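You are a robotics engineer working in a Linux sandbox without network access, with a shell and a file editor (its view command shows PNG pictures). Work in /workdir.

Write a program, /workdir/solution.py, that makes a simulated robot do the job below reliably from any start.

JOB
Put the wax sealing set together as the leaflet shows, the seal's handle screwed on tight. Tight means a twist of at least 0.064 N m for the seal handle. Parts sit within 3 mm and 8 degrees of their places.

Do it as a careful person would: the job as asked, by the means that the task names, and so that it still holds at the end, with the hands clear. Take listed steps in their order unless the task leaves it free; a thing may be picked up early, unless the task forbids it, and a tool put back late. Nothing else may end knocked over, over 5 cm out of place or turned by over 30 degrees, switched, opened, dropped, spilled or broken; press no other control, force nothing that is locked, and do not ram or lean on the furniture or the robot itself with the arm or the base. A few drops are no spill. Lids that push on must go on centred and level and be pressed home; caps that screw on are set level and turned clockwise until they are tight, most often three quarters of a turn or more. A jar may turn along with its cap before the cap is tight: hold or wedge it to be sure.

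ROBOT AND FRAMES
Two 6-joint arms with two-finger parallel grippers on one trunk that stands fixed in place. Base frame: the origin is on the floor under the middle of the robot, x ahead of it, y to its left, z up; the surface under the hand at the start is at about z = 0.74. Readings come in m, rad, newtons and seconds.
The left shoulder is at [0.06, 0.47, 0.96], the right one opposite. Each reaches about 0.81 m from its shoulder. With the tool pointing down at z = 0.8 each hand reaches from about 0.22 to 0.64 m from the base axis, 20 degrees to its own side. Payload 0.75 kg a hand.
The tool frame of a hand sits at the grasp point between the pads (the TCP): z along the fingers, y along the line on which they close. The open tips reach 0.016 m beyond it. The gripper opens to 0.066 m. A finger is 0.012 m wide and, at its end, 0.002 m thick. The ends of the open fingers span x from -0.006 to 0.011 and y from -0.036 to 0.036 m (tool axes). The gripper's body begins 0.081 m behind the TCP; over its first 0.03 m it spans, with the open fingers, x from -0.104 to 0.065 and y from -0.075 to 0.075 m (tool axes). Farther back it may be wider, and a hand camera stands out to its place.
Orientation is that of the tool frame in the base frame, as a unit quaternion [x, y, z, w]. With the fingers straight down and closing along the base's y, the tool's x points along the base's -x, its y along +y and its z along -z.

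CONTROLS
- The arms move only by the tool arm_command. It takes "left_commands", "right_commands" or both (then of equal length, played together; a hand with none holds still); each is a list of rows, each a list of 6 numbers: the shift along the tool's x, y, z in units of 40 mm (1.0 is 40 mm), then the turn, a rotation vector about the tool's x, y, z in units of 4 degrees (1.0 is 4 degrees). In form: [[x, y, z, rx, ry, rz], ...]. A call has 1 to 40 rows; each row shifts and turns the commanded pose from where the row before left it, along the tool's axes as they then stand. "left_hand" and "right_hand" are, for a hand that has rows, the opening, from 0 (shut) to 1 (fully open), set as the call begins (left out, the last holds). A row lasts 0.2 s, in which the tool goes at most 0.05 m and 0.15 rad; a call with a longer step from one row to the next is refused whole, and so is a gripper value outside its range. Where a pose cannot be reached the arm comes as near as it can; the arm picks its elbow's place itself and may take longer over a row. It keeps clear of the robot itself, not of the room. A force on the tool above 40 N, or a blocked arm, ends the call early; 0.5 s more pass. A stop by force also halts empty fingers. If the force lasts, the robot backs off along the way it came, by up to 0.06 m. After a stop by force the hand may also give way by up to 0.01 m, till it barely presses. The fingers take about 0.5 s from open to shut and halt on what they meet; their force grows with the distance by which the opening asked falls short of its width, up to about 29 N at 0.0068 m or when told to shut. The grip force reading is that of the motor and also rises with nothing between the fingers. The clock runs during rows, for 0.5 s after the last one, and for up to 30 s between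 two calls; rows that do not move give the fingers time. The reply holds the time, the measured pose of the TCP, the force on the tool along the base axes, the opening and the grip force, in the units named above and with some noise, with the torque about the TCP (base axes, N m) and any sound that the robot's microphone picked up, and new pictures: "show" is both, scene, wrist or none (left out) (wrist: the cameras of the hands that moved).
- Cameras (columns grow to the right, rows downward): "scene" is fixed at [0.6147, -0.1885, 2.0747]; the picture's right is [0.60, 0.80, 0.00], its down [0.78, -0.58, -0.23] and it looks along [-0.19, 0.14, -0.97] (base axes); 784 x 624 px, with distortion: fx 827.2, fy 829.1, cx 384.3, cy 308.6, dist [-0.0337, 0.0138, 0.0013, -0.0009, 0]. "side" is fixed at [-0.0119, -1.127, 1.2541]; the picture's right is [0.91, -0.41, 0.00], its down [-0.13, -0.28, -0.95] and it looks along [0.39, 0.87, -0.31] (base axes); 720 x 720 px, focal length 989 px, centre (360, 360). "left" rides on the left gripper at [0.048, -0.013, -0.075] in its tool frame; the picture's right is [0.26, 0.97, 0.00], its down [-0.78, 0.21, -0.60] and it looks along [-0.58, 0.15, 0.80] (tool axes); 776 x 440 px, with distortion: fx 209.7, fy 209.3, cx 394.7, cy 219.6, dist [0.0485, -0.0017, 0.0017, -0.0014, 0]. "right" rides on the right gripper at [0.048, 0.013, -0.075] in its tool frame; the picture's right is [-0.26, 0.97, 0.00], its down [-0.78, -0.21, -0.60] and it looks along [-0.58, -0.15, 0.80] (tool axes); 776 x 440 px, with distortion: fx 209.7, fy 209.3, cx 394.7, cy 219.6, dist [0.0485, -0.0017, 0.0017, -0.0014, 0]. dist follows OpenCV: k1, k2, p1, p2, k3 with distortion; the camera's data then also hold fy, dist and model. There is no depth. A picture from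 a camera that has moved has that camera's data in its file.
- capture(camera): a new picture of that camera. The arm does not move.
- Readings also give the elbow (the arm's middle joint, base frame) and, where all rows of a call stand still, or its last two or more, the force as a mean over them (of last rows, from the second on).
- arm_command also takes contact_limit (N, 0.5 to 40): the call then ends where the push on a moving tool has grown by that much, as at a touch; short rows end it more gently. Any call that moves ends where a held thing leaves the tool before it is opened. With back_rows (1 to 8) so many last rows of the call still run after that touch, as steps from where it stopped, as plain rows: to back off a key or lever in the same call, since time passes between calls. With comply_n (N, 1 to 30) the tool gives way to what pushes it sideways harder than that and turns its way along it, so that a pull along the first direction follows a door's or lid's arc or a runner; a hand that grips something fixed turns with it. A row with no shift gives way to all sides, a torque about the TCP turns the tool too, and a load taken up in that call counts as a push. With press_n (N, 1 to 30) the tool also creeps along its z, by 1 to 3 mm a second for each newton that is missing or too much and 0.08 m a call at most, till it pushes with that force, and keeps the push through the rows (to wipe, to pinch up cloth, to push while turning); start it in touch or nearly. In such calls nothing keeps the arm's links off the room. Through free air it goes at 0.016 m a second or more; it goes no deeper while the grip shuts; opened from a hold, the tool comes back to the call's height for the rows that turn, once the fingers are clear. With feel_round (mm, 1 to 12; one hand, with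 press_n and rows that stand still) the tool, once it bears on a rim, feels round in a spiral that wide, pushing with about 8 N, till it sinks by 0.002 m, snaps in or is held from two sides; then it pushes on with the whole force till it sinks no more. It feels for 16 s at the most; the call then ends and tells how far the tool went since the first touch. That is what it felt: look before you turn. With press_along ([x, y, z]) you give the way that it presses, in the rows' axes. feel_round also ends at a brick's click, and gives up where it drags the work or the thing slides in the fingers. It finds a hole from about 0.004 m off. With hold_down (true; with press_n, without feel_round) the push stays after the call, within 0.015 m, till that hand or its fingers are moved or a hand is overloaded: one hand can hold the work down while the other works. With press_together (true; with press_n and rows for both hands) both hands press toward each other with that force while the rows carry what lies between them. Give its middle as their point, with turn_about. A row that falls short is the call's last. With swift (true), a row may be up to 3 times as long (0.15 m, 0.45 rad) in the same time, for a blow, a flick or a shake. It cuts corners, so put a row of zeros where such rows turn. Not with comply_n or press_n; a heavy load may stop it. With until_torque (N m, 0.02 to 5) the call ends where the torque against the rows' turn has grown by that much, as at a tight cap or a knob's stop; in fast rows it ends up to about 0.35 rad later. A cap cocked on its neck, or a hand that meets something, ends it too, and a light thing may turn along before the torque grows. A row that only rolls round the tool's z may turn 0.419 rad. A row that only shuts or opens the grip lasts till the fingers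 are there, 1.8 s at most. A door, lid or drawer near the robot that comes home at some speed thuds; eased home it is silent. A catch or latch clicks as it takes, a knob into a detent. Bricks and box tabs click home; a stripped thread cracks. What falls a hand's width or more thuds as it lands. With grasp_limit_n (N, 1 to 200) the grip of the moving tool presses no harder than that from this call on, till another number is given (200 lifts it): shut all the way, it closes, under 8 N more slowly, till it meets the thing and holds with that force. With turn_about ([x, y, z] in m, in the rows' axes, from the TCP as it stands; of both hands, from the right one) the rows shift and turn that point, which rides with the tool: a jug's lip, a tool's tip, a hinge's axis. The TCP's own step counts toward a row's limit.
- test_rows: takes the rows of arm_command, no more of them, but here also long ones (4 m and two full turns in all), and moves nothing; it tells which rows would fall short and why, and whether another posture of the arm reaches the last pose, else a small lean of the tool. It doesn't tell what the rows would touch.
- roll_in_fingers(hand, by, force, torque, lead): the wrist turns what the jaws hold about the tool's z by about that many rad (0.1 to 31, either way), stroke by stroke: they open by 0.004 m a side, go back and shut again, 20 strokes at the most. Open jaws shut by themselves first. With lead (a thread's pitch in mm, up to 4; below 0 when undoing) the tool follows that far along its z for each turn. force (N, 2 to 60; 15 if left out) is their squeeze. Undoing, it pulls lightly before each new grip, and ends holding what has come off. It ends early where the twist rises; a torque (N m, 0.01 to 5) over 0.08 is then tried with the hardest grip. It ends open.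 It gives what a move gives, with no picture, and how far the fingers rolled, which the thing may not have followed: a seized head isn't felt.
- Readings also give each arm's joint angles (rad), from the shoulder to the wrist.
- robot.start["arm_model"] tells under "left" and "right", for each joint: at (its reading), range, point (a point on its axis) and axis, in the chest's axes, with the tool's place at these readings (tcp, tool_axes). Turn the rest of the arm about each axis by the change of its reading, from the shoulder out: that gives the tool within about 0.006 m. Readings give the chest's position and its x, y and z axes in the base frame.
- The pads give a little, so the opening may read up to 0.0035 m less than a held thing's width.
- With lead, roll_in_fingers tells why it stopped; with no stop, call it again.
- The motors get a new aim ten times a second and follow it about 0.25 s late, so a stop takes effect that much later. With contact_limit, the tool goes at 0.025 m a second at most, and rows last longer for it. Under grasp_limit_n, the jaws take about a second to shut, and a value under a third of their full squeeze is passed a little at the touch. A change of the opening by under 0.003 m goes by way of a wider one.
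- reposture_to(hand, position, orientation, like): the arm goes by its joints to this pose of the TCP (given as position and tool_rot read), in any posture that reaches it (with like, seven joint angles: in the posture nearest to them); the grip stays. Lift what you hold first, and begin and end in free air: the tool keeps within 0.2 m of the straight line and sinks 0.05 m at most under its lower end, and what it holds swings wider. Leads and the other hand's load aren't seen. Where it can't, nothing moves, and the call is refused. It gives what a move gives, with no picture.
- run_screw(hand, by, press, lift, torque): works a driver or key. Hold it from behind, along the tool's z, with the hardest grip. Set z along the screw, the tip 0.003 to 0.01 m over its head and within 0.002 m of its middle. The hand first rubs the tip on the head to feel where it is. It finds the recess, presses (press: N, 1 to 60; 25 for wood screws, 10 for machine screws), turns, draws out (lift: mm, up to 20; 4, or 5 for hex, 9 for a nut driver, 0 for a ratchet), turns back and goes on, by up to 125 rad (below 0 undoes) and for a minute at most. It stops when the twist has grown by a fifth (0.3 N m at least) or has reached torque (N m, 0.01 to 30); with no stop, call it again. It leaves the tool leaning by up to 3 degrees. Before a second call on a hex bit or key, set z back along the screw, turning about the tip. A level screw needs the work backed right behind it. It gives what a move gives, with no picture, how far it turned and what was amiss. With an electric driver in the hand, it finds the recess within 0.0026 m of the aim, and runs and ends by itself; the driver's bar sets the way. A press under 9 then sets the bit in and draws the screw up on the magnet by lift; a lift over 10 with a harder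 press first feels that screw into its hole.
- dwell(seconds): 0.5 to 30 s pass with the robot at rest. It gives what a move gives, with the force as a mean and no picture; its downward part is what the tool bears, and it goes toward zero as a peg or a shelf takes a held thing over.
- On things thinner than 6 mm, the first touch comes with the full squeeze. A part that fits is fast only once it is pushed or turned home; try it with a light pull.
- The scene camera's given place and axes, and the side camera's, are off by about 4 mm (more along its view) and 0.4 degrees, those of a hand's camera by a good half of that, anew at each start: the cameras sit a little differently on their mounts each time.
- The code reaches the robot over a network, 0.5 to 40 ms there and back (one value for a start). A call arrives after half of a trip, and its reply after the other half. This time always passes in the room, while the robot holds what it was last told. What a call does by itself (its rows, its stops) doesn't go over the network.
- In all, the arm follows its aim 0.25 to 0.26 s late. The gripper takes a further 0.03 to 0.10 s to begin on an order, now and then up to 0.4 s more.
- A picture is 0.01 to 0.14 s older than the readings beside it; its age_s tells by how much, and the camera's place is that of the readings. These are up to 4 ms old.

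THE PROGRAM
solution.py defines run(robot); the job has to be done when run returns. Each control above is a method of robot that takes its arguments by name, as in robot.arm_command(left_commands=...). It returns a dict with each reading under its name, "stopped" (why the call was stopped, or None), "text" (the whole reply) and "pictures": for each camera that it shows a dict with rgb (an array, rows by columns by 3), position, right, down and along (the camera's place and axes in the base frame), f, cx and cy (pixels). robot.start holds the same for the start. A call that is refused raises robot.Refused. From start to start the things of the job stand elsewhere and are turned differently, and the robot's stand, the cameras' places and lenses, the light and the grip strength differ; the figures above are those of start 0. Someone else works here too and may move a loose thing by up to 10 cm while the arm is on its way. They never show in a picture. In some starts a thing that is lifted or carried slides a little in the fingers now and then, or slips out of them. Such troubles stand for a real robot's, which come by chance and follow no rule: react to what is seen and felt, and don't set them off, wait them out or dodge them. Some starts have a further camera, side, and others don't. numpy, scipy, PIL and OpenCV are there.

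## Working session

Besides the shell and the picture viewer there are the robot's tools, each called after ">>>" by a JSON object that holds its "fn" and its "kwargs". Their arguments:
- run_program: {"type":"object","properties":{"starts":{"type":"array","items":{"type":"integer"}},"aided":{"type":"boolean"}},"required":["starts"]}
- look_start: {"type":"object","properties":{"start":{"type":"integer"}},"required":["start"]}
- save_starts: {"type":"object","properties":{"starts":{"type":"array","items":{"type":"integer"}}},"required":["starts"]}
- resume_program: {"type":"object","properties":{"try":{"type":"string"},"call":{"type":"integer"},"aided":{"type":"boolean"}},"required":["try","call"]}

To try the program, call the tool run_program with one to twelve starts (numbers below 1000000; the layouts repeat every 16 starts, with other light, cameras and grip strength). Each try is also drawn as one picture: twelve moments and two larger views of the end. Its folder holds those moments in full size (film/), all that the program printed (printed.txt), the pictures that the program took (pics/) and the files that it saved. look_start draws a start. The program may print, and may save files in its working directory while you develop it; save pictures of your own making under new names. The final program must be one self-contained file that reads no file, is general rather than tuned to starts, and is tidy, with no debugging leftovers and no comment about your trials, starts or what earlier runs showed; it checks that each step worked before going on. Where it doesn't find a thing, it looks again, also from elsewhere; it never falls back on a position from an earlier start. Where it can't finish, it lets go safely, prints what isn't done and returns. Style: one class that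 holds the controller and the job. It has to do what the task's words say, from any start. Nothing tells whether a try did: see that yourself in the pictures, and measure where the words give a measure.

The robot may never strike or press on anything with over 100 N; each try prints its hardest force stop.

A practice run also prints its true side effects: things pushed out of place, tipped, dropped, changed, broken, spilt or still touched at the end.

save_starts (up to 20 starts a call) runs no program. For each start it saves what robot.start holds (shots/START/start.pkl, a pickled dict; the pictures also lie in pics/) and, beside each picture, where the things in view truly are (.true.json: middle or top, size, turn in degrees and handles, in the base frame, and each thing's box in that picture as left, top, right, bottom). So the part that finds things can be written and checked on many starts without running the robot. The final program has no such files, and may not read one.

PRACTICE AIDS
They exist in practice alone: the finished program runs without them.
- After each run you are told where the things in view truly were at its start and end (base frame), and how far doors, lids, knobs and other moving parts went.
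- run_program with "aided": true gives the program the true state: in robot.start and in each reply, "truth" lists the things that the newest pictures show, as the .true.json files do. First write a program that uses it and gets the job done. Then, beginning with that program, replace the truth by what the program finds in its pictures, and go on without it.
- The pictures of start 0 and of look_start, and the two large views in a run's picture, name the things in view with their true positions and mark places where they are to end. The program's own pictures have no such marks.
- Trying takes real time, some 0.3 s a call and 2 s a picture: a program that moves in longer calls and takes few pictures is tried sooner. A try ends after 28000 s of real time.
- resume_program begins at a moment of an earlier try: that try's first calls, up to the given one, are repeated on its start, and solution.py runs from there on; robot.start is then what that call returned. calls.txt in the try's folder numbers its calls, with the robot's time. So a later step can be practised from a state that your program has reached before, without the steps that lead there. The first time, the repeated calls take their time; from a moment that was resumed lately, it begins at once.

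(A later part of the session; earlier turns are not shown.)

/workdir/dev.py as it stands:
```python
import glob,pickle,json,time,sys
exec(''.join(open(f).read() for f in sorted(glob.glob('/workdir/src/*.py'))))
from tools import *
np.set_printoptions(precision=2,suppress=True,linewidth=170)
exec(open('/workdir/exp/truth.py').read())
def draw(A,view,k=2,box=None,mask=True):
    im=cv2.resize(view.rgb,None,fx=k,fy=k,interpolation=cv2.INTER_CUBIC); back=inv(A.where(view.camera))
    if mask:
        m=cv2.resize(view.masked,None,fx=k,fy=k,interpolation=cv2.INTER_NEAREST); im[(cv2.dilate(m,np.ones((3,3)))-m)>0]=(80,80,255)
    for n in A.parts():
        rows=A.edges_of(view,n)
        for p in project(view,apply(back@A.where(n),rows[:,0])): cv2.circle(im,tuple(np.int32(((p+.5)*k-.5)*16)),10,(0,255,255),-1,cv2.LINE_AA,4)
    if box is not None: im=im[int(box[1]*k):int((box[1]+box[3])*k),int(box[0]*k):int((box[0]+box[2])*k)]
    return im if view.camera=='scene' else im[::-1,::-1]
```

>>> {"fn": "run_program", "kwargs": {"starts": [156,173,174,175,176,177,178,179], "aided": true}}

```text
start 156: the program ran to its end; ended at 317 s after 135 calls; force stops 0; side effects: none; picture: runs/034_start156/film.png
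truly, at the start (base frame, m): sealing set board middle [0.551, 0.059, 0.747], turned -107.0 degrees; tealight middle [0.527, 0.224, 0.747], turned -20.0 degrees; stove pillar middle [0.418, 0.155, 0.773], turned -90.0 degrees; stove pillar middle [0.418, 0.109, 0.773], turned -90.0 degrees; stove pillar middle [0.418, 0.063, 0.773], turned -90.0 degrees; stove ring middle [0.558, -0.23, 0.745], turned 9.0 degrees; melting spoon middle [0.436, -0.14, 0.748], turned -71.0 degrees; square seal head middle [0.419, 0.231, 0.75], turned -89.0 degrees; seal handle middle [0.461, 0.234, 0.773], turned -4.0 degrees; letter-m type block middle [0.476, 0.33, 0.752], turned -87.0 degrees; pillar rack middle [0.418, 0.086, 0.746], turned -90.0 degrees; letter-t type block middle [0.461, 0.41, 0.752], turned -85.0 degrees; letter-u type block middle [0.561, 0.335, 0.752], turned -94.0 degrees; letter-w type block middle [0.426, 0.483, 0.752], turned -86.0 degrees; locking wedge middle [0.411, 0.55, 0.75], turned -10.0 degrees; type holder middle [0.566, 0.505, 0.753], turned -90.0 degrees
truly, at the end (base frame, m): sealing set board middle [0.551, 0.06, 0.747], turned -107.0 degrees; tealight middle [0.527, 0.224, 0.747], turned -20.0 degrees; stove pillar middle [0.418, 0.155, 0.773], turned -90.0 degrees; stove pillar middle [0.418, 0.109, 0.773], turned -90.0 degrees; stove pillar middle [0.418, 0.063, 0.773], turned -90.0 degrees; stove ring middle [0.558, -0.23, 0.745], turned 9.0 degrees; melting spoon middle [0.436, -0.14, 0.748], turned -71.0 degrees; square seal head middle [0.535, 0.008, 0.761], turned 163.0 degrees; seal handle middle [0.461, 0.234, 0.773], turned -4.0 degrees; maple washi roll middle [0.356, -0.454, 0.755], turned -90.0 degrees; spotted washi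 roll middle [0.356, -0.527, 0.747], turned -90.0 degrees; daisy washi roll middle [0.429, -0.454, 0.747], turned -90.0 degrees; letter-w type block middle [0.426, 0.483, 0.752], turned -86.0 degrees; striped washi roll middle [0.356, -0.6, 0.747], turned -90.0 degrees; locking wedge middle [0.411, 0.55, 0.75], turned -10.0 degrees; maple washi roll middle [0.429, -0.527, 0.747], turned -90.0 degrees
Step failed: not where it should be: head [P6]
Step failed: not where it should be: head [P8]
Step failed: DROP 90 0.016 [P13]
The set is together and the handle is tight. [P27]

start 173: the program ran to its end; ended at 339 s after 264 calls; force stops 0; side effects: none; picture: runs/034_start173/film.png
truly, at the start (base frame, m): sealing set board middle [0.583, 0.018, 0.747], turned -90.0 degrees; tealight middle [0.544, 0.156, 0.747], turned -156.0 degrees; stove pillar middle [0.452, 0.159, 0.773], turned -106.0 degrees; stove pillar middle [0.44, 0.115, 0.773], turned -106.0 degrees; stove pillar middle [0.427, 0.071, 0.773], turned -106.0 degrees; stove ring middle [0.551, -0.151, 0.745], turned -92.0 degrees; melting spoon middle [0.46, -0.162, 0.748], turned -85.0 degrees; square seal head middle [0.49, -0.054, 0.75], turned -76.0 degrees; seal handle middle [0.493, 0.268, 0.773], turned -172.0 degrees; pillar rack middle [0.433, 0.093, 0.746], turned -106.0 degrees; letter-m type block middle [0.476, 0.38, 0.752], turned -87.0 degrees; maple washi roll middle [0.356, -0.404, 0.755], turned -90.0 degrees; daisy washi roll middle [0.429, -0.404, 0.747], turned -90.0 degrees; starry washi roll middle [0.502, -0.404, 0.747], turned -90.0 degrees; letter-u type block middle [0.561, 0.385, 0.752], turned -94.0 degrees; letter-t type block middle [0.461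, 0.46, 0.752], turned -85.0 degrees
truly, at the end (base frame, m): sealing set board middle [0.58, 0.019, 0.747], turned -89.0 degrees; tealight middle [0.544, 0.156, 0.747], turned -156.0 degrees; stove pillar middle [0.452, 0.159, 0.773], turned -106.0 degrees; stove pillar middle [0.44, 0.115, 0.773], turned -106.0 degrees; stove pillar middle [0.427, 0.071, 0.773], turned -106.0 degrees; stove ring middle [0.551, -0.151, 0.745], turned -92.0 degrees; melting spoon middle [0.46, -0.162, 0.748], turned -85.0 degrees; square seal head middle [0.581, -0.035, 0.761], turned -90.0 degrees; seal handle middle [0.493, 0.268, 0.773], turned -172.0 degrees; maple washi roll middle [0.356, -0.404, 0.755], turned -90.0 degrees; spotted washi roll middle [0.356, -0.477, 0.747], turned -90.0 degrees; striped washi roll middle [0.356, -0.55, 0.747], turned -90.0 degrees; maple washi roll middle [0.429, -0.477, 0.747], turned -90.0 degrees; letter-w type block middle [0.426, 0.533, 0.752], turned -86.0 degrees; daisy washi roll middle [0.429, -0.404, 0.747], turned -90.0 degrees; fern washi roll middle [0.429, -0.55, 0.747], turned -90.0 degrees
Step failed: DROP 90 0.05 [P9]
Step failed: not where it should be: board [P41]
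The set is together and the handle is tight. [P42]

start 174: the program ran to its end; ended at 215 s after 105 calls; force stops 0; side effects: none; picture: runs/034_start174/film.png
truly, at the start (base frame, m): sealing set board middle [0.568, -0.005, 0.747], turned -94.0 degrees; tealight middle [0.593, 0.194, 0.747], turned -37.0 degrees; stove pillar middle [0.449, 0.151, 0.773], turned -88.0 degrees; stove pillar middle [0.451, 0.105, 0.773], turned -88.0 degrees; stove pillar middle [0.452, 0.059, 0.773], turned -88.0 degrees; stove ring middle [0.552, -0.214, 0.745], turned 89.0 degrees; melting spoon middle [0.448, -0.135, 0.748], turned -73.0 degrees; square seal head middle [0.371, -0.073, 0.75], turned -51.0 degrees; seal handle middle [0.4, 0.248, 0.773], turned 70.0 degrees; pillar rack middle [0.451, 0.082, 0.746], turned -88.0 degrees; letter-m type block middle [0.476, 0.33, 0.752], turned -87.0 degrees; letter-t type block middle [0.461, 0.41, 0.752], turned -85.0 degrees; letter-u type block middle [0.561, 0.335, 0.752], turned -94.0 degrees
truly, at the end (base frame, m): sealing set board middle [0.569, -0.005, 0.747], turned -94.0 degrees; tealight middle [0.593, 0.194, 0.747], turned -37.0 degrees; stove pillar middle [0.449, 0.151, 0.773], turned -88.0 degrees; stove pillar middle [0.451, 0.105, 0.773], turned -88.0 degrees; stove pillar middle [0.452, 0.059, 0.773], turned -88.0 degrees; stove ring middle [0.552, -0.214, 0.745], turned 89.0 degrees; melting spoon middle [0.448, -0.135, 0.748], turned -73.0 degrees; square seal head middle [0.565, -0.059, 0.761], turned -2.0 degrees; seal handle middle [0.4, 0.248, 0.773], turned 70.0 degrees; maple washi roll middle [0.356, -0.454, 0.755], turned -90.0 degrees; spotted washi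 roll middle [0.356, -0.527, 0.747], turned -90.0 degrees; letter-w type block middle [0.426, 0.483, 0.752], turned -86.0 degrees; daisy washi roll middle [0.429, -0.454, 0.747], turned -90.0 degrees; locking wedge middle [0.411, 0.55, 0.75], turned -10.0 degrees; striped washi roll middle [0.356, -0.6, 0.747], turned -90.0 degrees; maple washi roll middle [0.429, -0.527, 0.747], turned -90.0 degrees
Step failed: DROP 90 0.03 [P9]
Step failed: not where it should be: board [P21]
The set is together and the handle is tight. [P22]

start 175: the program crashed; ended at 77 s after 20 calls; force stops 0; side effects: none; picture: runs/034_start175/film.png
truly, at the start (base frame, m): sealing set board middle [0.506, -0.059, 0.747], turned -84.0 degrees; tealight middle [0.505, 0.115, 0.747], turned -136.0 degrees; stove pillar middle [0.367, 0.095, 0.773], turned -78.0 degrees; stove pillar middle [0.376, 0.05, 0.773], turned -78.0 degrees; stove pillar middle [0.386, 0.005, 0.773], turned -78.0 degrees; stove ring middle [0.517, -0.236, 0.745], turned -168.0 degrees; melting spoon middle [0.356, -0.201, 0.748], turned -97.0 degrees; square seal head middle [0.571, 0.228, 0.75], turned -52.0 degrees; seal handle middle [0.418, -0.235, 0.773], turned 20.0 degrees; pillar rack middle [0.381, 0.028, 0.746], turned -78.0 degrees; letter-m type block middle [0.426, 0.33, 0.752], turned -87.0 degrees; maple washi roll middle [0.306, -0.454, 0.755], turned -90.0 degrees; daisy washi roll middle [0.379, -0.454, 0.747], turned -90.0 degrees; starry washi roll middle [0.452, -0.454, 0.747], turned -90.0 degrees; letter-u type block middle [0.511, 0.335, 0.752], turned -94.0 degrees; letter-t type block middle [0.411, 0.41, 0.752], turned -85.0 degrees
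truly, at the end (base frame, m): sealing set board middle [0.506, -0.059, 0.747], turned -84.0 degrees; tealight middle [0.505, 0.115, 0.747], turned -136.0 degrees; stove pillar middle [0.367, 0.095, 0.773], turned -78.0 degrees; stove pillar middle [0.376, 0.05, 0.773], turned -78.0 degrees; stove pillar middle [0.386, 0.005, 0.773], turned -78.0 degrees; stove ring middle [0.517, -0.236, 0.745], turned -168.0 degrees; melting spoon middle [0.356, -0.201, 0.748], turned -97.0 degrees; square seal head middle [0.571, 0.228, 0.75], turned -52.0 degrees; seal handle middle [0.418, -0.235, 0.773], turned 20.0 degrees; pillar rack middle [0.381, 0.028, 0.746], turned -78.0 degrees; letter-w type block middle [0.376, 0.483, 0.752], turned -86.0 degrees; locking wedge middle [0.361, 0.55, 0.75], turned -10.0 degrees; letter-t type block middle [0.411, 0.41, 0.752], turned -85.0 degrees; letter-v type block middle [0.431, 0.545, 0.752], turned -95.0 degrees; sealing set leaflet middle [0.696, -0.031, 0.873], turned -90.0 degrees; letter-m type block middle [0.426, 0.33, 0.752], turned -87.0 degrees
Traceback (most recent call last):
  File "solution.py", line 1781, in run
    try: _run(robot)
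         ~~~~^^^^^^^
  File "solution.py", line 1672, in run
    Assembler(robot).run()
    ~~~~~~~~~~~~~~~~~~~~^^
  File "solution.py", line 1651, in run
    self.recover() if failed else self.advance()
                                  ~~~~~~~~~~~~^^
  File "solution.py", line 1800, in advance
    if s.take('head',best):
       ~~~~~~^^^^^^^^^^^^^
  File "solution.py", line 1710, in g
    try: r=f(s,*a,**k)
           ~^^^^^^^^^^
  File "solution.py", line 1340, in take
    self.relabel(name, plan.turn)
                       ^^^^^^^^^
AttributeError: 'types.SimpleNamespace' object has no attribute 'turn'

start 176: the program ran to its end; ended at 908 s after 335 calls; force stops 0; side effects: none; picture: runs/034_start176/film.png
truly, at the start (base frame, m): sealing set board middle [0.515, 0.005, 0.747], turned -78.0 degrees; tealight middle [0.521, 0.21, 0.747], turned 20.0 degrees; stove pillar middle [0.377, 0.136, 0.773], turned -79.0 degrees; stove pillar middle [0.386, 0.091, 0.773], turned -79.0 degrees; stove pillar middle [0.395, 0.046, 0.773], turned -79.0 degrees; stove ring middle [0.514, -0.255, 0.745], turned 140.0 degrees; melting spoon middle [0.347, -0.108, 0.748], turned -88.0 degrees; square seal head middle [0.457, -0.146, 0.75], turned -77.0 degrees; seal handle middle [0.512, -0.135, 0.773], turned -162.0 degrees; pillar rack middle [0.39, 0.068, 0.746], turned -79.0 degrees; letter-m type block middle [0.426, 0.33, 0.752], turned -87.0 degrees; letter-u type block middle [0.511, 0.335, 0.752], turned -94.0 degrees; letter-t type block middle [0.411, 0.41, 0.752], turned -85.0 degrees; sealing set leaflet middle [0.699, -0.029, 0.873], turned -90.0 degrees; letter-w type block middle [0.376, 0.483, 0.752], turned -86.0 degrees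; maple washi roll middle [0.306, -0.454, 0.755], turned -90.0 degrees
truly, at the end (base frame, m): sealing set board middle [0.515, 0.005, 0.747], turned -78.0 degrees; tealight middle [0.521, 0.21, 0.747], turned 20.0 degrees; stove pillar middle [0.377, 0.136, 0.773], turned -79.0 degrees; stove pillar middle [0.386, 0.091, 0.773], turned -79.0 degrees; stove pillar middle [0.395, 0.046, 0.773], turned -79.0 degrees; stove ring middle [0.514, -0.255, 0.745], turned 140.0 degrees; melting spoon middle [0.347, -0.108, 0.748], turned -88.0 degrees; square seal head middle [0.328, 0.049, 0.752], turned 93.0 degrees; seal handle middle [0.512, -0.135, 0.773], turned -162.0 degrees; maple washi roll middle [0.306, -0.454, 0.755], turned -90.0 degrees; spotted washi roll middle [0.306, -0.527, 0.747], turned -90.0 degrees; daisy washi roll middle [0.379, -0.454, 0.747], turned -90.0 degrees; maple washi roll middle [0.379, -0.527, 0.747], turned -90.0 degrees; striped washi roll middle [0.306, -0.6, 0.747], turned -90.0 degrees; fern washi roll middle [0.379, -0.6, 0.747], turned -90.0 degrees; locking wedge middle [0.361, 0.55, 0.75], turned -10.0 degrees
Step failed: DROP 70 0.03 [P9]
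Step failed: missed by the fingers: head [P26]
Step failed: missed by the fingers: head [P31]
Step failed: missed by the fingers: head [P36]
Step failed: out of the hands' reach: head [P38]
Step failed: missed by the fingers: head [P43]
Step failed: cannot find: head [P55]
Step failed: cannot find: head [P65]
Not done: head, tightening the handle [P72]
CAP [P72]

start 177: the program ran to its end; ended at 317 s after 162 calls; force stops 0; side effects: none; picture: runs/034_start177/film.png
truly, at the start (base frame, m): sealing set board middle [0.516, -0.025, 0.747], turned -90.0 degrees; tealight middle [0.474, 0.135, 0.747], turned -58.0 degrees; stove pillar middle [0.384, 0.191, 0.773], turned -81.0 degrees; stove pillar middle [0.391, 0.146, 0.773], turned -81.0 degrees; stove pillar middle [0.398, 0.1, 0.773], turned -81.0 degrees; stove ring middle [0.525, -0.198, 0.745], turned -72.0 degrees; melting spoon middle [0.358, -0.158, 0.748], turned -80.0 degrees; square seal head middle [0.429, -0.224, 0.75], turned 173.0 degrees; seal handle middle [0.33, -0.021, 0.773], turned 37.0 degrees; pillar rack middle [0.394, 0.123, 0.746], turned -81.0 degrees; letter-m type block middle [0.426, 0.33, 0.752], turned -87.0 degrees; letter-u type block middle [0.511, 0.335, 0.752], turned -94.0 degrees; letter-t type block middle [0.411, 0.41, 0.752], turned -85.0 degrees; sealing set leaflet middle [0.695, -0.025, 0.873], turned -90.0 degrees; letter-w type block middle [0.376, 0.483, 0.752], turned -86.0 degrees
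truly, at the end (base frame, m): sealing set board middle [0.516, -0.026, 0.747], turned -90.0 degrees; tealight middle [0.474, 0.135, 0.747], turned -58.0 degrees; stove pillar middle [0.384, 0.191, 0.773], turned -81.0 degrees; stove pillar middle [0.391, 0.146, 0.773], turned -81.0 degrees; stove pillar middle [0.398, 0.1, 0.773], turned -81.0 degrees; stove ring middle [0.525, -0.198, 0.745], turned -72.0 degrees; melting spoon middle [0.358, -0.158, 0.748], turned -80.0 degrees; square seal head middle [0.516, -0.081, 0.761], turned -90.0 degrees; seal handle middle [0.33, -0.021, 0.773], turned 37.0 degrees; maple washi roll middle [0.306, -0.454, 0.755], turned -90.0 degrees; spotted washi roll middle [0.306, -0.527, 0.747], turned -90.0 degrees; letter-w type block middle [0.376, 0.483, 0.752], turned -86.0 degrees; daisy washi roll middle [0.379, -0.454, 0.747], turned -90.0 degrees; locking wedge middle [0.361, 0.55, 0.75], turned -10.0 degrees; maple washi roll middle [0.379, -0.527, 0.747], turned -90.0 degrees; striped washi roll middle [0.306, -0.6, 0.747], turned -90.0 degrees
Step failed: not where it should be: head [P6]
Step failed: DROP 70 0.05 [P11]
The set is together and the handle is tight. [P34]

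start 178: the program ran to its end; ended at 265 s after 123 calls; force stops 0; side effects: none; picture: runs/034_start178/film.png
truly, at the start (base frame, m): sealing set board middle [0.509, -0.031, 0.747], turned -87.0 degrees; tealight middle [0.523, 0.11, 0.747], turned 34.0 degrees; stove pillar middle [0.341, 0.156, 0.773], turned -90.0 degrees; stove pillar middle [0.342, 0.11, 0.773], turned -90.0 degrees; stove pillar middle [0.342, 0.064, 0.773], turned -90.0 degrees; stove ring middle [0.524, -0.198, 0.745], turned -144.0 degrees; melting spoon middle [0.382, -0.176, 0.748], turned -110.0 degrees; square seal head middle [0.384, -0.067, 0.75], turned -164.0 degrees; seal handle middle [0.483, 0.187, 0.773], turned 101.0 degrees; letter-m type block middle [0.426, 0.33, 0.752], turned -87.0 degrees; pillar rack middle [0.342, 0.087, 0.746], turned -90.0 degrees; letter-u type block middle [0.511, 0.335, 0.752], turned -94.0 degrees; letter-t type block middle [0.411, 0.41, 0.752], turned -85.0 degrees; letter-w type block middle [0.376, 0.483, 0.752], turned -86.0 degrees; type holder middle [0.516, 0.505, 0.753], turned -90.0 degrees; locking wedge middle [0.361, 0.55, 0.75], turned -10.0 degrees
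truly, at the end (base frame, m): sealing set board middle [0.509, -0.032, 0.747], turned -87.0 degrees; tealight middle [0.523, 0.11, 0.747], turned 34.0 degrees; stove pillar middle [0.341, 0.156, 0.773], turned -90.0 degrees; stove pillar middle [0.342, 0.11, 0.773], turned -90.0 degrees; stove pillar middle [0.342, 0.064, 0.773], turned -90.0 degrees; stove ring middle [0.524, -0.198, 0.745], turned -144.0 degrees; melting spoon middle [0.382, -0.176, 0.748], turned -110.0 degrees; square seal head middle [0.513, -0.085, 0.761], turned -177.0 degrees; seal handle middle [0.483, 0.187, 0.773], turned 101.0 degrees; maple washi roll middle [0.306, -0.454, 0.755], turned -90.0 degrees; spotted washi roll middle [0.306, -0.527, 0.747], turned -90.0 degrees; letter-w type block middle [0.376, 0.483, 0.752], turned -86.0 degrees; daisy washi roll middle [0.379, -0.454, 0.747], turned -90.0 degrees; locking wedge middle [0.361, 0.55, 0.75], turned -10.0 degrees; maple washi roll middle [0.379, -0.527, 0.747], turned -90.0 degrees; striped washi roll middle [0.306, -0.6, 0.747], turned -90.0 degrees
Step failed: not where it should be: head [P6]
Step failed: stopped in row 4 (left hand): the held thing left the tool; the commanded pose is now the measured one [P11]
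Step failed: not where it should be: board [P23]
The set is together and the handle is tight. [P24]

start 179: the program ran to its end; ended at 282 s after 134 calls; force stops 0; side effects: none; picture: runs/034_start179/film.png
truly, at the start (base frame, m): sealing set board middle [0.481, -0.012, 0.747], turned -91.0 degrees; tealight middle [0.514, 0.221, 0.747], turned 50.0 degrees; stove pillar middle [0.376, 0.168, 0.773], turned -94.0 degrees; stove pillar middle [0.373, 0.122, 0.773], turned -94.0 degrees; stove pillar middle [0.37, 0.076, 0.773], turned -94.0 degrees; stove ring middle [0.526, -0.19, 0.745], turned -70.0 degrees; melting spoon middle [0.353, -0.206, 0.748], turned -86.0 degrees; square seal head middle [0.439, -0.139, 0.75], turned 122.0 degrees; seal handle middle [0.369, 0.238, 0.773], turned 117.0 degrees; pillar rack middle [0.372, 0.099, 0.746], turned -94.0 degrees; letter-m type block middle [0.426, 0.33, 0.752], turned -87.0 degrees; sealing set leaflet middle [0.695, -0.025, 0.873], turned -90.0 degrees; letter-u type block middle [0.511, 0.335, 0.752], turned -94.0 degrees; letter-t type block middle [0.411, 0.41, 0.752], turned -85.0 degrees; letter-w type block middle [0.376, 0.483, 0.752], turned -86.0 degrees; maple washi roll middle [0.306, -0.454, 0.755], turned -90.0 degrees
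truly, at the end (base frame, m): sealing set board middle [0.481, -0.012, 0.747], turned -91.0 degrees; tealight middle [0.514, 0.221, 0.747], turned 50.0 degrees; stove pillar middle [0.376, 0.168, 0.773], turned -94.0 degrees; stove pillar middle [0.373, 0.122, 0.773], turned -94.0 degrees; stove pillar middle [0.37, 0.076, 0.773], turned -94.0 degrees; stove ring middle [0.526, -0.19, 0.745], turned -70.0 degrees; melting spoon middle [0.353, -0.206, 0.748], turned -86.0 degrees; square seal head middle [0.48, -0.066, 0.761], turned 178.0 degrees; seal handle middle [0.369, 0.238, 0.773], turned 117.0 degrees; maple washi roll middle [0.306, -0.454, 0.755], turned -90.0 degrees; spotted washi roll middle [0.306, -0.527, 0.747], turned -90.0 degrees; letter-w type block middle [0.376, 0.483, 0.752], turned -86.0 degrees; daisy washi roll middle [0.379, -0.454, 0.747], turned -90.0 degrees; locking wedge middle [0.361, 0.55, 0.75], turned -10.0 degrees; maple washi roll middle [0.379, -0.527, 0.747], turned -90.0 degrees; letter-t type block middle [0.411, 0.41, 0.752], turned -85.0 degrees
Step failed: stopped in row 4 (right hand): the held thing left the tool; the commanded pose is now the measured one [P8]
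Step failed: DROP 100 0.03 [P14]
Step failed: not where it should be: board [P26]
The set is together and the handle is tight. [P27]
```

```bash
cd /workdir && python brief.py 034; for s in 156 175 177 178; do echo == $s; grep -n -E "spot head|^ *P[0-9]+ |PRINT|>take" runs/034_start$s/log.txt | head -22 | cut -c1-220; done
```

```text
034_156  Sl45 !where it should be: head! Sl40 !where it should be: head! Sl55 !DROP 90 0.016! S hea@216l55. screw@279l0x37: I END 317
034_173  Sr35 !DROP 90 0.05! S hea@132r50...... screw@301l0x37: !here it should be: board! S END 338
034_174  Sr120 !DROP 90 0.03! S hea@131r30. screw@180l0x37: !here it should be: board! S END 214
== 156
4: P1 #4 
11: spot head (None, '[414.8 228.9 740. ] ax[ 0. -0.] yaw1.1')
17: P2 #8 lef/80:100 boa/447:100(8mm) spo/112:46
19: P3 #11 boa/208:99 rac/191:97(3mm) rin/101:95 pil3/85:96 pil1/79:92 han/57:100 tea/65:100 pil2/61:82
23: P4 #17 rig/80:96 boa/259:99(11mm) han/79:96 rac/45:96 pil3/35:89 tea/41:122 hea/35:80
25: P5 #20 boa/251:98 rac/225:100 pil2/84:94 pil1/79:91 pil3/80:88 han/78:99 tea/50:125
44:>take head cost=2.844 hand=left grasp=[ 9.7 -0.  23.1]/-0/135 width=0.024 end=2 turn=[0. 0. 0.]/0/0 place=[ 390. -165.  790.]/-148/90  #20 t77/114
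47: P6 #27 rac/250:97 han/183:83 pil1/77:81 pil2/75:83 pil3/57:89
48:PRINT Step failed: not where it should be: head
52:  P7 #32 boa/240:95 spo/128:99 rac/123:98 rin/97:92 han/57:93 pil2/43:95 pil3/43:95 tea/40:119 hea/39:100 pil1/29:93
53:  spot head (None, '[424.6 226.7 740. ] ax[ 0. -0.] yaw0.5')
73:>take head cost=1.847 hand=left grasp=[ 8.5 -0.  23.9]/-0/140 width=0.024 end=2 turn=[0. 0. 0.]/0/0 place=[600. 195. 756.]/35/70  #32 t118/159
75: P8 #37 rac/263:98 han/194:86 pil1/78:82 pil2/77:82 pil3/59:92
76:PRINT Step failed: not where it should be: head
80:  P9 #42 boa/240:96 spo/128:98 rac/121:99 rin/95:91 han/57:93 pil2/43:93 pil3/43:93 tea/40:119 hea/39:92 pil1/29:93
81:  spot head (None, '[424.9 226.8 740. ] ax[ 0. -0.] yaw0.8')
111:>take head cost=4.084 hand=left grasp=[-11.5  -3.1  28.1]/-165/125 width=0.004 end=0 turn=[0. 0. 0.]/0/0 place=[600. 180. 756.]/-128/90  #42 t148/195
113: P10 #46 hea/206:84+83 boa/141:87 pil3/126:74 han/101:93 tea/100:106 rac/47:98
114: P11 #49 hea/179:79+80 boa/138:89 pil3/100:79 rac/99:99 han/55:84 tea/48:109
115: P12 #52 hea/171:81 boa/130:92 rac/111:88 pil3/76:76 han/47:89 tea/22:125
119: P13 #58 pil3/143:81 boa/140:91 hea/126:87+87 rac/86:97 tea/87:114
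123:PRINT Step failed: DROP 90 0.016
== 175
4: P1 #4 
11: spot head (None, '[557.7 220.1 756.9] ax[29.4 23.7] yaw-141.4')
17: P2 #8 lef/80:94(4mm) boa/362:98(12mm) spo/102:77 han/70:100 rin/59:100
19: P3 #11 boa/260:99 rac/176:100 rin/148:99 pil3/81:99 tea/64:113 pil2/49:94 han/26:96
23: P4 #17 rig/80:99 boa/342:100(8mm) rin/98:93 rac/60:98
25: P5 #20 boa/286:100 rac/207:99 pil2/83:98 tea/66:114 pil3/59:86 hea/31:65 pil1/27:100
54:>take head cost=inf  #20 t76/133
== 177
4: P1 #4 
11: spot head (None, '[ 427.  -219.5  756.9] ax[ -4.5 -37.6] yaw84.4')
17: P2 #8 lef/80:92(3mm) boa/387:97(8mm) spo/32:47 hea/31:77(8mm)
19: P3 #11 boa/315:98(3mm) rac/174:100(3mm) pil1/82:88 tea/81:113 pil3/56:96 rin/74:95 pil2/50:76 han/46:98
23: P4 #16 rig/80:99(4mm) boa/326:100(5mm) rac/117:99 tea/55:95 pil1/56:91 rin/54:91 pil2/47:89 pil3/35:91
25: P5 #19 rac/254:100 boa/182:99 pil1/81:91 pil2/81:91 tea/65:106 pil3/51:88
50:>take head cost=2.62 hand=right grasp=[-12.   -0.   -0.8]/180/70 width=0.024 end=0 turn=[0. 0. 0.]/0/0 place=[ 435. -225.  770.]/145/70  #19 t80/125
52: P6 #22 rin/267:99(4mm) boa/197:97 hea/164:39 hea/164:40+54+65+63 spo/119:89 rac/103:94 tea/37:98 pil1/32:75
53:PRINT Step failed: not where it should be: head
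57:  P7 #26 boa/245:96 spo/126:100 rac/120:100 rin/94:85 han/52:100 pil1/46:89 pil2/46:87 pil3/46:87 tea/41:113 hea/38:50
58:  spot head (None, '[ 436.8 -224.1  756.9] ax[-37.2   5.2] yaw-6.6')
78:>take head cost=2.604 hand=right grasp=[-10.4  -0.   -3.2]/180/60 width=0.024 end=0 turn=[0. 0. 0.]/0/0 place=[ 420. -210.  790.]/-86/70  #26 t97/149
80: P8 #29 rin/217:99 boa/123:93 hea/83:66 hea/83:65+61+71+64
81: P9 #32 hea/162:59 hea/162:59+60+66+60 rin/115:100 boa/92:67
82: P10 #35 hea/142:56 rin/117:99 boa/39:82
88: P11 #43 boa/112:88 hea/66:59 hea/66:62+64+61+77 rin/32:100
92:PRINT Step failed: DROP 70 0.05
96:  P12 #55 spo/160:94 boa/130:98 rin/105:96 hea/102:25 han/52:96
97:  spot head (None, '[ 422.  -210.   756.9] ax[-1.6 37.9] yaw-86.7')
99:  P13 #58 boa/245:96 spo/128:99 rac/120:100 rin/92:87 han/52:100 pil1/46:91 pil2/46:87 pil3/46:87 tea/41:113 hea/37:97
104: >take head cost=4.656 hand=right grasp=[-14.    0.    4.5]/0/70 width=0.024 end=0 turn=[0. 0. 0.]/0/0 place=[ 390.  -240.   751.9]/-55/90  #58 t157/222
106:  P14 #62 boa/136:96 rin/119:97 hea/74:92 spo/56:100 han/24:96
== 178
4: P1 #4 
11: spot head (None, '[379.3 -71.4 756.9] ax[-14.5  34.7] yaw-67.1')
17: P2 #8 lef/80:96(3mm) boa/358:99 spo/165:84 tea/32:105 rin/28:100
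19: P3 #11 boa/277:98 rac/181:98 rin/116:97 pil2/82:95 han/82:100 pil1/80:100 pil3/59:85 hea/32:66 spo/33:91
23: P4 #16 rig/80:100(3mm) boa/352:99(13mm) rin/97:90 rac/31:100
25: P5 #19 boa/226:98 rac/172:99 pil1/81:99 pil3/82:99 pil2/80:94 han/78:99
52:>take head cost=1.365 hand=left grasp=[-10.4  -0.   -3.2]/180/60 width=0.024 end=0 turn=[0. 0. 0.]/0/0 place=[360. 225. 770.]/-23/100  #19 t76/130
55: P6 #25 boa/310:84 rin/193:99 spo/192:88 hea/82:0 hea/82:0+0+0+30
56:PRINT Step failed: not where it should be: head
60:  P7 #30 boa/227:98 spo/125:95 rac/121:88 rin/97:100 han/51:78 hea/40:0 tea/37:122 pil1/25:80 pil3/25:88 pil2/22:82
61:  spot head (None, '[423.8  18.4 751.9] ax[-55.  -16.2] yaw-88.8')
80:>take head cost=0.8835 hand=left grasp=[-14.5   0.   17.1]/180/110 width=0.024 end=0 turn=[0. 0. 0.]/0/0 place=[435. 120. 756.]/58/100  #30 t115/172
82: P8 #34 boa/400:100 rac/195:99 rin/192:100 hea/72:61 hea/72:61+58+72+61(3mm) pil2/20:100
83: P9 #37 boa/365:99 rac/157:94 hea/144:61 hea/144:61+62+76(4mmW) rin/137:100
84: P10 #40 boa/313:94 hea/142:58 rac/113:96 rin/55:100
88: P11 #46 boa/306:93 rac/120:96 hea/90:74 hea/90:67+74(5mm) rin/25:100
95:PRINT Step failed: stopped in row 4 (left hand): the held thing left the tool; the commanded pose is now the measured one
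99:  P12 #54 boa/226:99 rin/113:100 rac/102:100 han/80:98 hea/64:20 tea/63:115 pil1/33:94 pil3/33:91
100:  spot head (None, '[401.7   8.2 740. ] ax[0. 0.] yaw12.8')
102:  P13 #57 boa/227:98 spo/124:95 rac/121:88 rin/97:100 han/51:80 hea/39:87 tea/37:118 pil1/25:80 pil3/25:88 pil2/22:82
105: >take head cost=0.3792 hand=right grasp=[-1.6  0.  25.2]/180/165 width=0.024 end=1 turn=[0. 0. 0.]/0/0  #57 t170/240
107:  P14 #61 boa/195:98 spo/129:83 rac/101:100 hea/90:88+87 rin/72:100 pil1/71:99 tea/37:105Traceback (most recent call last):
  File "/workdir/brief.py", line 8, in <module>
    elif s.startswith('>take'): out.append(re.search(r'hand=(.)',s)[1]+str(180-int(re.search(r'grasp=\[[^\]]*\]/-?\d+/(\d+)',s)[1])))
                                           ~~~~~~~~~~~~~~~~~~~~~~~~^^^
TypeError: 'NoneType' object is not subscriptable
```

```bash
cd /workdir && sed -i "s/elif s.startswith('>take'): out/elif s.startswith('>take') and 'hand=' in s: out/" brief.py && python brief.py 034; for s in 173 176; do echo == $s; grep -n -E "spot head|^ *P[0-9]+ |PRINT|>take|>put|held|tumble" runs/034_start$s/log.txt | sed -n 7,75p | sed -E 's/ (boa|rac|rin|pil[123]|spo|han|tea)\/[0-9]+:[0-9+]+(\([0-9]+mmW?\))?//g' | cut -c1-200; done
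```

```text
034_156  Sl45 !where it should be: head! Sl40 !where it should be: head! Sl55 !DROP 90 0.016! S hea@216l55. screw@279l0x37: I END 317
034_173  Sr35 !DROP 90 0.05! S hea@132r50...... screw@301l0x37: !here it should be: board! S END 338
034_174  Sr120 !DROP 90 0.03! S hea@131r30. screw@180l0x37: !here it should be: board! S END 214
034_175  S
034_176  Sr25 !DROP 70 0.03! S hea@132r50* hea@146r50* hea@165r70_T. hea@208l50 !sed by the fingers: head! S hea@273l50 !sed by the fingers: head! S hea@331l50 !sed by the fingers: head! S hea@386 !f the hands' reach: head! S hea@408l50 !sed by the fingers: head! S !cannot find: head! S !cannot find: head! S END 908
034_177  Sr110 !where it should be: head! Sr120 !DROP 70 0.05! S hea@157r110_T. hea@208r50. screw@268l0x37: I END 316
034_178  Sl120 !where it should be: head! Sl70 ! is now the measured one! S hea@170r15. screw@226l0x37: !here it should be: board! S END 265
034_179  Sr55 ! is now the measured one! Sr55 !DROP 100 0.03! S hea@186r50. screw@248l0x37: !here it should be: board! S END 281
== 173
56:tumble 90 0.05 2.374392154593978
57:>take head cost=2.374 hand=right grasp=[-7.2  0.  24.5]/180/145 width=0.024 end=0 turn=[0. 0. 0.]/0/0 place=[ 405. -210.  790.]/-34/90  #20 t77/129
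59: P6 #24 hea/178:88+88
60: P7 #27 hea/172:92
61: P8 #30 hea/173:86
68: P9 #39 hea/116:91
69:   held head [ 7.3 -0.  24.1] ax[-32.   -0.5] yaw180.0 on board [ 72.2 -94.6  16.6] ax[ 0.5 -0.8] yaw104.2 w 0.023
72:PRINT Step failed: DROP 90 0.05
76:  P10 #50 hea/99:23
77:  spot head (None, '[ 406.9 -208.4  751.9] ax[ 48.1 -31.1] yaw60.7')
79:  P11 #53 hea/40:98
84: >take head cost=2.714 hand=right grasp=[-10.8   0.   22.2]/180/130 width=0.024 end=1 turn=[0. 0. 0.]/0/0  #53 t132/205
86:  P12 #57 hea/87:84+84
87:  P13 #60 hea/167:85+87
88:  P14 #63 hea/168:90
92:  P15 #69 hea/110:86+90
93:    held head [ 8.8 -0.5 25. ] ax[-43.4   0.2] yaw-178.3 on board [ 225.  -180.9   19.2] ax[31.5 47.8] yaw-7.9 w 0.0231
96: >put head board [54.   0.  10.4]/90/0  #69 t157/233
98:  P16 #74 hea/98:84+82
99:    held head [ 9.2 -0.5 24.7] ax[-43.3   0.4] yaw-176.4 on board [54.6 -0.3 31.9] ax[-0.4 -0.4] yaw89.1 w 0.0231
100:  P17 #77 hea/99:88+93
101:    held head [ 9.3 -0.5 24.4] ax[-43.3   0.2] yaw-175.6 on board [53.3 -0.4 23.4] ax[ 0.7 -0.3] yaw89.6 w 0.0231
108:  P18 #84 hea/99:94
109:    held head [ 9.3 -0.7 24.2] ax[-43.1   0.3] yaw-174.1 on board [54.1 -0.  17.3] ax[ 0.  -0.1] yaw88.8 w 0.0231
126:  P19 #101 hea/99:87+85
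127:    held head [ 9.6 -0.7 23.5] ax[-42.6   0.1] yaw-173.6 on board [53.7  0.3 14.1] ax[ 0.5 -1. ] yaw89.8 w 0.0231
128:  P20 #104 hea/101:90
129:    held head [ 9.3 -0.8 23.8] ax[-42.5   0.4] yaw-173.0 on board [56.  -0.7 18.8] ax[-0.2 -0.7] yaw89.3 w 0.0231
130:  P21 #107 hea/100:90
131:    held head [ 9.2 -0.9 23.9] ax[-42.5   0.5] yaw-172.3 on board [57.  -1.9 17.9] ax[-0.6  0.6] yaw89.3 w 0.0231
137:  P22 #113 hea/100:93
138:    held head [ 9.2 -0.9 23.9] ax[-42.5   0.7] yaw-172.0 on board [54.3 -0.6 19.5] ax[0.3 0.4] yaw90.3 w 0.0231
165:  P23 #140 hea/99:91
166:    held head [ 9.  -1.1 24.4] ax[-42.6   1. ] yaw-172.5 on board [55.2  1.5 13. ] ax[-0.2  0.2] yaw89.7 w 0.0231
167:  P24 #143 hea/100:91
168:    held head [ 9.1 -1.  24.2] ax[-42.5   0.8] yaw-171.7 on board [50.9 -5.  20.7] ax[0.2 0.7] yaw89.7 w 0.0231
169:  P25 #146 hea/100:94
170:    held head [ 9.2 -1.  24.1] ax[-42.5   0.9] yaw-171.4 on board [52.8 -2.4 21.8] ax[0.  0.5] yaw89.9 w 0.0231
180:  P26 #156 hea/99:97
181:    held head [ 9.1 -1.  24.1] ax[-42.5   0.8] yaw-171.4 on board [53.6  0.8 16.3] ax[ 0.2 -0.2] yaw89.9 w 0.0231
191:  P27 #166 hea/99:86+88
192:    held head [ 9.3 -0.9 23.6] ax[-42.2   0.9] yaw-171.0 on board [55.   0.1 13.8] ax[-0.  -0.6] yaw89.5 w 0.0231
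193:  P28 #169 hea/99:91
194:    held head [ 9.4 -0.9 23.6] ax[-42.4   0.9] yaw-171.4 on board [55.4  0.1 24.6] ax[-0.1 -0.1] yaw89.7 w 0.0231
195:  P29 #172 hea/99:92
196:    held head [ 9.4 -0.9 23.6] ax[-42.4   0.9] yaw-171.5 on board [54.1 -0.6 23.6] ax[0.2 0. ] yaw90.0 w 0.0231
206:  P30 #182 hea/100:94
207:    held head [ 9.3 -0.9 23.7] ax[-42.4   0.8] yaw-171.6 on board [53.9  0.3 16.5] ax[0. 0.] yaw90.1 w 0.0231
221:  P31 #196 hea/99:74 hea/99:79+82
222:    held head [ 9.1 -1.  23.9] ax[-42.1   0.8] yaw-171.9 on board [53.2  1.2 14.1] ax[ 0.2 -0.8] yaw90.3 w 0.0231
223:  P32 #199 hea/100:93
224:    held head [ 9.3 -0.9 23.7] ax[-42.2   0.6] yaw-171.7 on board [52.5  1.6 24.8] ax[ 0.7 -0.8] yaw90.3 w 0.0231
225:  P33 #202 hea/100:94
226:    held head [ 9.2 -0.9 23.8] ax[-42.3   0.8] yaw-171.8 on board [54.7 -0.9 21.7] ax[-0.1 -0.1] yaw90.3 w 0.0231
232:  P34 #208 hea/99:95
233:    held head [ 9.1 -0.9 23.8] ax[-42.2   0.8] yaw-171.7 on board [53.5 -1.1 16.5] ax[0.1 0.3] yaw89.9 w 0.0231
243:  P35 #218 hea/99:85+84
244:    held head [ 9.3 -0.9 23.7] ax[-42.4   0.8] yaw-171.8 on board [53.  -1.  14.2] ax[0.  0.3] yaw90.1 w 0.0231
245:  P36 #221 hea/100:89+84
246:    held head [ 9.6 -0.8 23.2] ax[-42.1   0.5] yaw-172.9 on board [52.9 -1.5 26.7] ax[0.3 0. ] yaw90.7 w 0.0231
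247:  P37 #224 hea/101:94
248:    held head [ 9.3 -0.8 23.4] ax[-42.1   0.7] yaw-172.6 on board [56.9 -2.  18.2] ax[-0.6  0.3] yaw89.7 w 0.0231
253:  P38 #229 hea/101:89+87
254:    held head [ 9.2 -0.9 23.6] ax[-42.2   0.7] yaw-172.5 on board [55.3 -1.1 16.9] ax[-0.2  0.2] yaw89.9 w 0.0231
272:  P39 #247 hea/100:94
273:    held head [ 9.3 -0.9 23.7] ax[-42.4   1. ] yaw-172.1 on board [55.1  0.5 13.4] ax[-0.3  0.2] yaw89.5 w 0.0231
274:  P40 #252 hea/172:65 hea/172:65+66+65+62(3mm)
281: P41 #258
282:PRINT Step failed: not where it should be: board
== 176
62:tumble 70 0.03 1.5168882257840455
63:>take head cost=1.517 hand=right grasp=[-4.4  0.  25.2]/180/155 width=0.024 end=0 turn=[0. 0. 0.]/0/0 place=[ 405. -180.  770.]/112/70  #20 t79/129
65: P6 #24 hea/179:91
66: P7 #27 hea/177:89+88
67: P8 #30 hea/172:91
72: P9 #37 hea/120:80+79
73:   held head [ 7.6  0.1 24.9] ax[-24.3   0.1] yaw179.3 on board [134.2 -87.1  18.8] ax[0.  0.1] yaw91.7 w 0.023
76:PRINT Step failed: DROP 70 0.03
80:  P10 #49 hea/88:0
81:  spot head (None, '[ 400.4 -165.6  751.9] ax[ 20.3 -53.6] yaw13.3')
83:  P11 #52 hea/48:85
88: >take head cost=3.145 hand=right grasp=[-10.8   0.   22.2]/180/130 width=0.024 end=1 turn=[0. 0. 0.]/0/0  #52 t132/203
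90:  P12 #55 hea/88:82+81
96: >take head cost=3.589 hand=right grasp=[-10.8   0.   22.2]/180/130 width=0.024 end=1 turn=[0. 0. 0.]/0/0  #55 t146/219
98:  P13 #60 hea/87:77+74
99:  P14 #63 hea/167:67 hea/167:67+68+83(3mmW)
105: >take head cost=3.699 hand=right grasp=[-14.5   0.   17.1]/180/110 width=0.024 end=0 turn=[0. 0. 0.]/0/0 place=[345.   45.  751.9]/-177/90  #63 t165/243
107:  P15 #67 hea/72:83+83
108:  P16 #70 hea/142:77+77
109:  P17 #73 hea/143:85
112:  P18 #78 hea/115:92
113:    held head [11.3  0.2 21.1] ax[-53.8  -2.2] yaw179.7 on board [ 155.  -148.2   32.3] ax[-55.5  -8.3] yaw21.1 w 0.0232
115: >put head None [345.   45.  751.9]/-177/90  #78 t185/267
117:  P19 #83 hea/116:88+87
118:    held head [11.1  0.3 20.9] ax[-53.5  -0. ] yaw-179.0 on board [ -76.  -161.8   29.9] ax[ -6.3 -56.9] yaw-86.7 w 0.0232
119:  P20 #86 hea/71:77+83
120:    held head [11.   0.3 21.1] ax[-53.5  -0.2] yaw-177.6 on board [ -76.2 -163.2   18.4] ax[ -8.6 -56.6] yaw-177.7 w 0.0232
123:  P21 #89 hea/70:76+91
124:    held head [11.   0.2 21.1] ax[-53.5  -0.3] yaw-176.4 on board [ -76.9 -163.3   15.9] ax[ -8.8 -56.6] yaw-176.9 w 0.0232
130:  P22 #95 hea/70:74 hea/70:76+89
131:    held head [10.6 -0.2 21.6] ax[-53.2  -0.1] yaw177.5 on board [ -78.7 -162.1   11.2] ax[ -8.  -56.7] yaw-20.6 w 0.0232
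132:  P23 #100 hea/144:95(4mm)
137: >take head cost=2.924 hand=left grasp=[-10.8   0.   22.2]/180/130 width=0.024 end=0 turn=[0. 0. 0.]/0/0  #100 t208/302
141:  P24 #107 hea/79:90+82
143:  P25 #110 hea/74:82+89
145:  P26 #113 hea/80:82
155:PRINT Step failed: missed by the fingers: head
159:  P27 #128 hea/43:91(6mm)
160:  spot head (None, '[343.1  47.5 751.9] ax[-57.1  -4.6] yaw36.9')
162:  P28 #131 hea/56:88
167: >take head cost=2.708 hand=left grasp=[-10.8   0.   22.2]/180/130 width=0.024 end=0 turn=[0. 0. 0.]/0/0  #131 t273/359
169:  P29 #135 hea/78:90+92
170:  P30 #138 hea/80:89+90
171:  P31 #141 hea/75:71
181:PRINT Step failed: missed by the fingers: head
185:  P32 #156 hea/53:92(4mm)
186:  spot head (None, '[342.9  47.3 752. ] ax[-57.   -5.5] yaw7.2')
188:  P33 #159 hea/56:80
193: >take head cost=2.72 hand=left grasp=[-10.8   0.   22.2]/180/130 width=0.024 end=0 turn=[0. 0. 0.]/0/0  #159 t331/410
195:  P34 #163 hea/78:90+91
196:  P35 #166 hea/80:88+88
197:  P36 #169 hea/75:79
207:PRINT Step failed: missed by the fingers: head
211:  P37 #183 hea/42:93(5mm)
212:  spot head (None, '[498.2  40.5 768.8] ax[34.2  1.7] yaw171.4')
214:  P38 #186 hea/47:36
219:PRINT Step failed: out of the hands' reach: head
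223:  P39 #190 hea/29:66
224:  spot head (None, '[343.2  47.7 752. ] ax[-57.1  -4.3] yaw18.6')
226:  P40 #193 hea/56:82
231: >take head cost=2.726 hand=left grasp=[-10.8   0.   22.2]/180/130 width=0.024 end=0 turn=[0. 0. 0.]/0/0  #193 t408/494
233:  P41 #197 hea/78:91
234:  P42 #200 hea/76:87+87
235:  P43 #203 hea/75:80
245:PRINT Step failed: missed by the fingers: head
249:  P44 #217 hea/53:91(5mm)
250:  spot head False
253:  P45 #222 hea/59:78
254:  spot head False
```

```bash
cd /workdir && cat snap.py t48.py
```

```text
from dev import *
def snap(run,n):
    st,v=pickle.load(open(glob.glob(f'/workdir/runs/{run}*')[0]+f'/p{n:03d}.pkl','rb'))
    A=Assembler.__new__(Assembler); vars(A).update({'left_at':{},'fumbles':0,**st})
    v=dict(v); v['rgb']=cv2.imdecode(v['rgb'],1); v['masked']=cv2.imdecode(v['masked'],0)
    view=SimpleNamespace(**v,tones=cv2.GaussianBlur(v['rgb'].astype(np.float32),(0,0),.6),maps={})
    return A,view
def truth_line(view,names):
    return '; '.join(f"{NAMES[t['name']]} {np.array(t['centre'])*1e3} y{t['yaw']:.0f} t{t['tilt']}" for t in view.truth or [] if NAMES.get(t['name']) in names)
if __name__=='__main__':
    run=sys.argv[1]; ims=[]; ns=[int(a) for a in sys.argv[2:] if a.isdigit()]; names=[a for a in sys.argv[2:] if not a.isdigit()]
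    for n in ns:
        A,view=snap(run,n); A.take_in(view,view.needed); print(n,truth_line(view,names))
        im=draw(A,view,2,None,False); 
        im=im[100:800,300:1250] if view.camera!='scene' else cv2.resize(im,(950,700),interpolation=cv2.INTER_AREA)
        ims.append(cv2.resize(im,None,fx=.66,fy=.66,interpolation=cv2.INTER_AREA) if len(ns)>2 else im)
    sheet(ims,2,labels=ns)
from snap import *
import time
run=sys.argv[1]; name=sys.argv[2]
for n in map(int,sys.argv[3:]):
    A,v=snap(run,n); A.lost.add(name); A.take_in(v); top=overhead(v,A.where(v.camera)); t=time.time()
    rated=[(odds*A.rate(v,top,name,A.where(p)@T,RESTING if p else d),odds,p,T) for odds,p,T,d in [*A.own_places(name),*A.resting_places(v,top,name)]]
    print(n,v.camera,truth_line(v,[name]),'%.1fs'%(time.time()-t),name in A.left_at)
    for s,o,p,T in sorted(rated,key=lambda r:-r[0])[:3]:
        if s: print('    %.2f %.2f'%(s,o),p,(apply(T,(0,0,.01))*1e3).round(),'yaw',np.degrees(np.arctan2(T[1,2],T[0,2])).round(),'tilt',np.degrees(tilt_of(T)).round())
```

```bash
cd /workdir && export OMP_NUM_THREADS=1 OPENBLAS_NUM_THREADS=1; sed -n 134,158p runs/034_start176/log.txt | cut -c1-200; python snap.py 034_start176 24 25 26 27 head
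```

```text
 plan head cost=2.924 hand=left grasp=[-10.8   0.   22.2]/180/130 width=0.024 end=0 turn=[0. 0. 0.]/0/0
 >plan_stopover head [342.2  46.9 749.6]/-97/90  #100 t208/296
 <plan_stopover cost=3.32 hand=right grasp=[-10.8   0.   22.2]/180/130 width=0.024 end=0 turn=[0. 0. 0.]/0/0 place=[345.   0. 740.]/-27/0
 >take head cost=2.924 hand=left grasp=[-10.8   0.   22.2]/180/130 width=0.024 end=0 turn=[0. 0. 0.]/0/0  #100 t208/302
  >travel right [ 262.8 -460.1  986.5]/178/180  #100 t208/302
  >travel left [320.   46.1 802.8]/4/140 0.066  #103 t226/313
   TEXT left hand out of reach, approached as far as the arm can: row 38 (row 38: the arm would meet the robot's body; short by 0.003 m and 0.017 rad)
  P24 #107 boa/275:99 rac/276:100 rin/122:99 pil1/83:93 pil2/81:94 pil3/81:94 hea/79:90+82 han/60:95
  TEXT left hand out of reach, approached as far as the arm can: row 2 (row 2: the arm would meet the robot's body; short by 0.011 m and 0.017 rad)
  P25 #110 rac/282:99 boa/266:100 rin/122:99 pil1/83:93 pil2/81:95 pil3/81:94 hea/74:82+89 han/60:98
  TEXT left hand out of reach, approached as far as the arm can: row 8 (row 8: the arm would meet the robot's body; short by 0.005 m and 0.0 rad)
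  P26 #113 boa/274:100 rac/256:99 rin/119:98 pil3/82:96 pil1/81:96 pil2/81:94 hea/80:82 han/59:95
  >settle left [320.   46.2 760.4]/4/140 across=0.8 height=1.3 #113 t243/327
   c [-13.2  -9.  -38.2] went [ 3.1  1.3 -1. ] F [-1.7  0.5 -5.1]
   c [-15.4  -9.9 -37.5] went [ 2.4 -3.6  1.8] F [-1.1  0.9 -4.4]
   c [-17.1  -7.4 -38.8] went [ 0.8 -1.5  1.1] F [-0.7  2.3 -4.9]
   c [-17.6  -6.4 -39.5] went [ 0.6 -1.8  0.8] F [ 0.5 -2.5 -4.1]
   c [-18.   -5.1 -40.1] went [ 0.3 -0.8  1.4] F [ 2.1 -7.4 -5.3]
   c [-18.2  -4.6 -41.1] went [ 0.7  1.  -0. ] F [ 2.4 -7.6 -5.2]
   c [-18.7  -5.3 -41.1] went [-0.6  1.  -0. ] F [ 2.2 -5.9 -4.8]
   c [-18.3  -6.  -41.1] went [0.4 0.3 0.4] F [ 3.4 -8.1 -4.4]
PRINT Step failed: missed by the fingers: head
>recover  #122 t251/334
 >survey  #125 t256/337
  >travel left [315.5  84.4 917.8]/124/175 0.066  #125 t256/337
24 head [328.  49. 752.] y93 t90
25 head [328.  49. 752.] y93 t90
26 head [328.  49. 752.] y93 t90
27 head [328.  49. 752.] y93 t90
```

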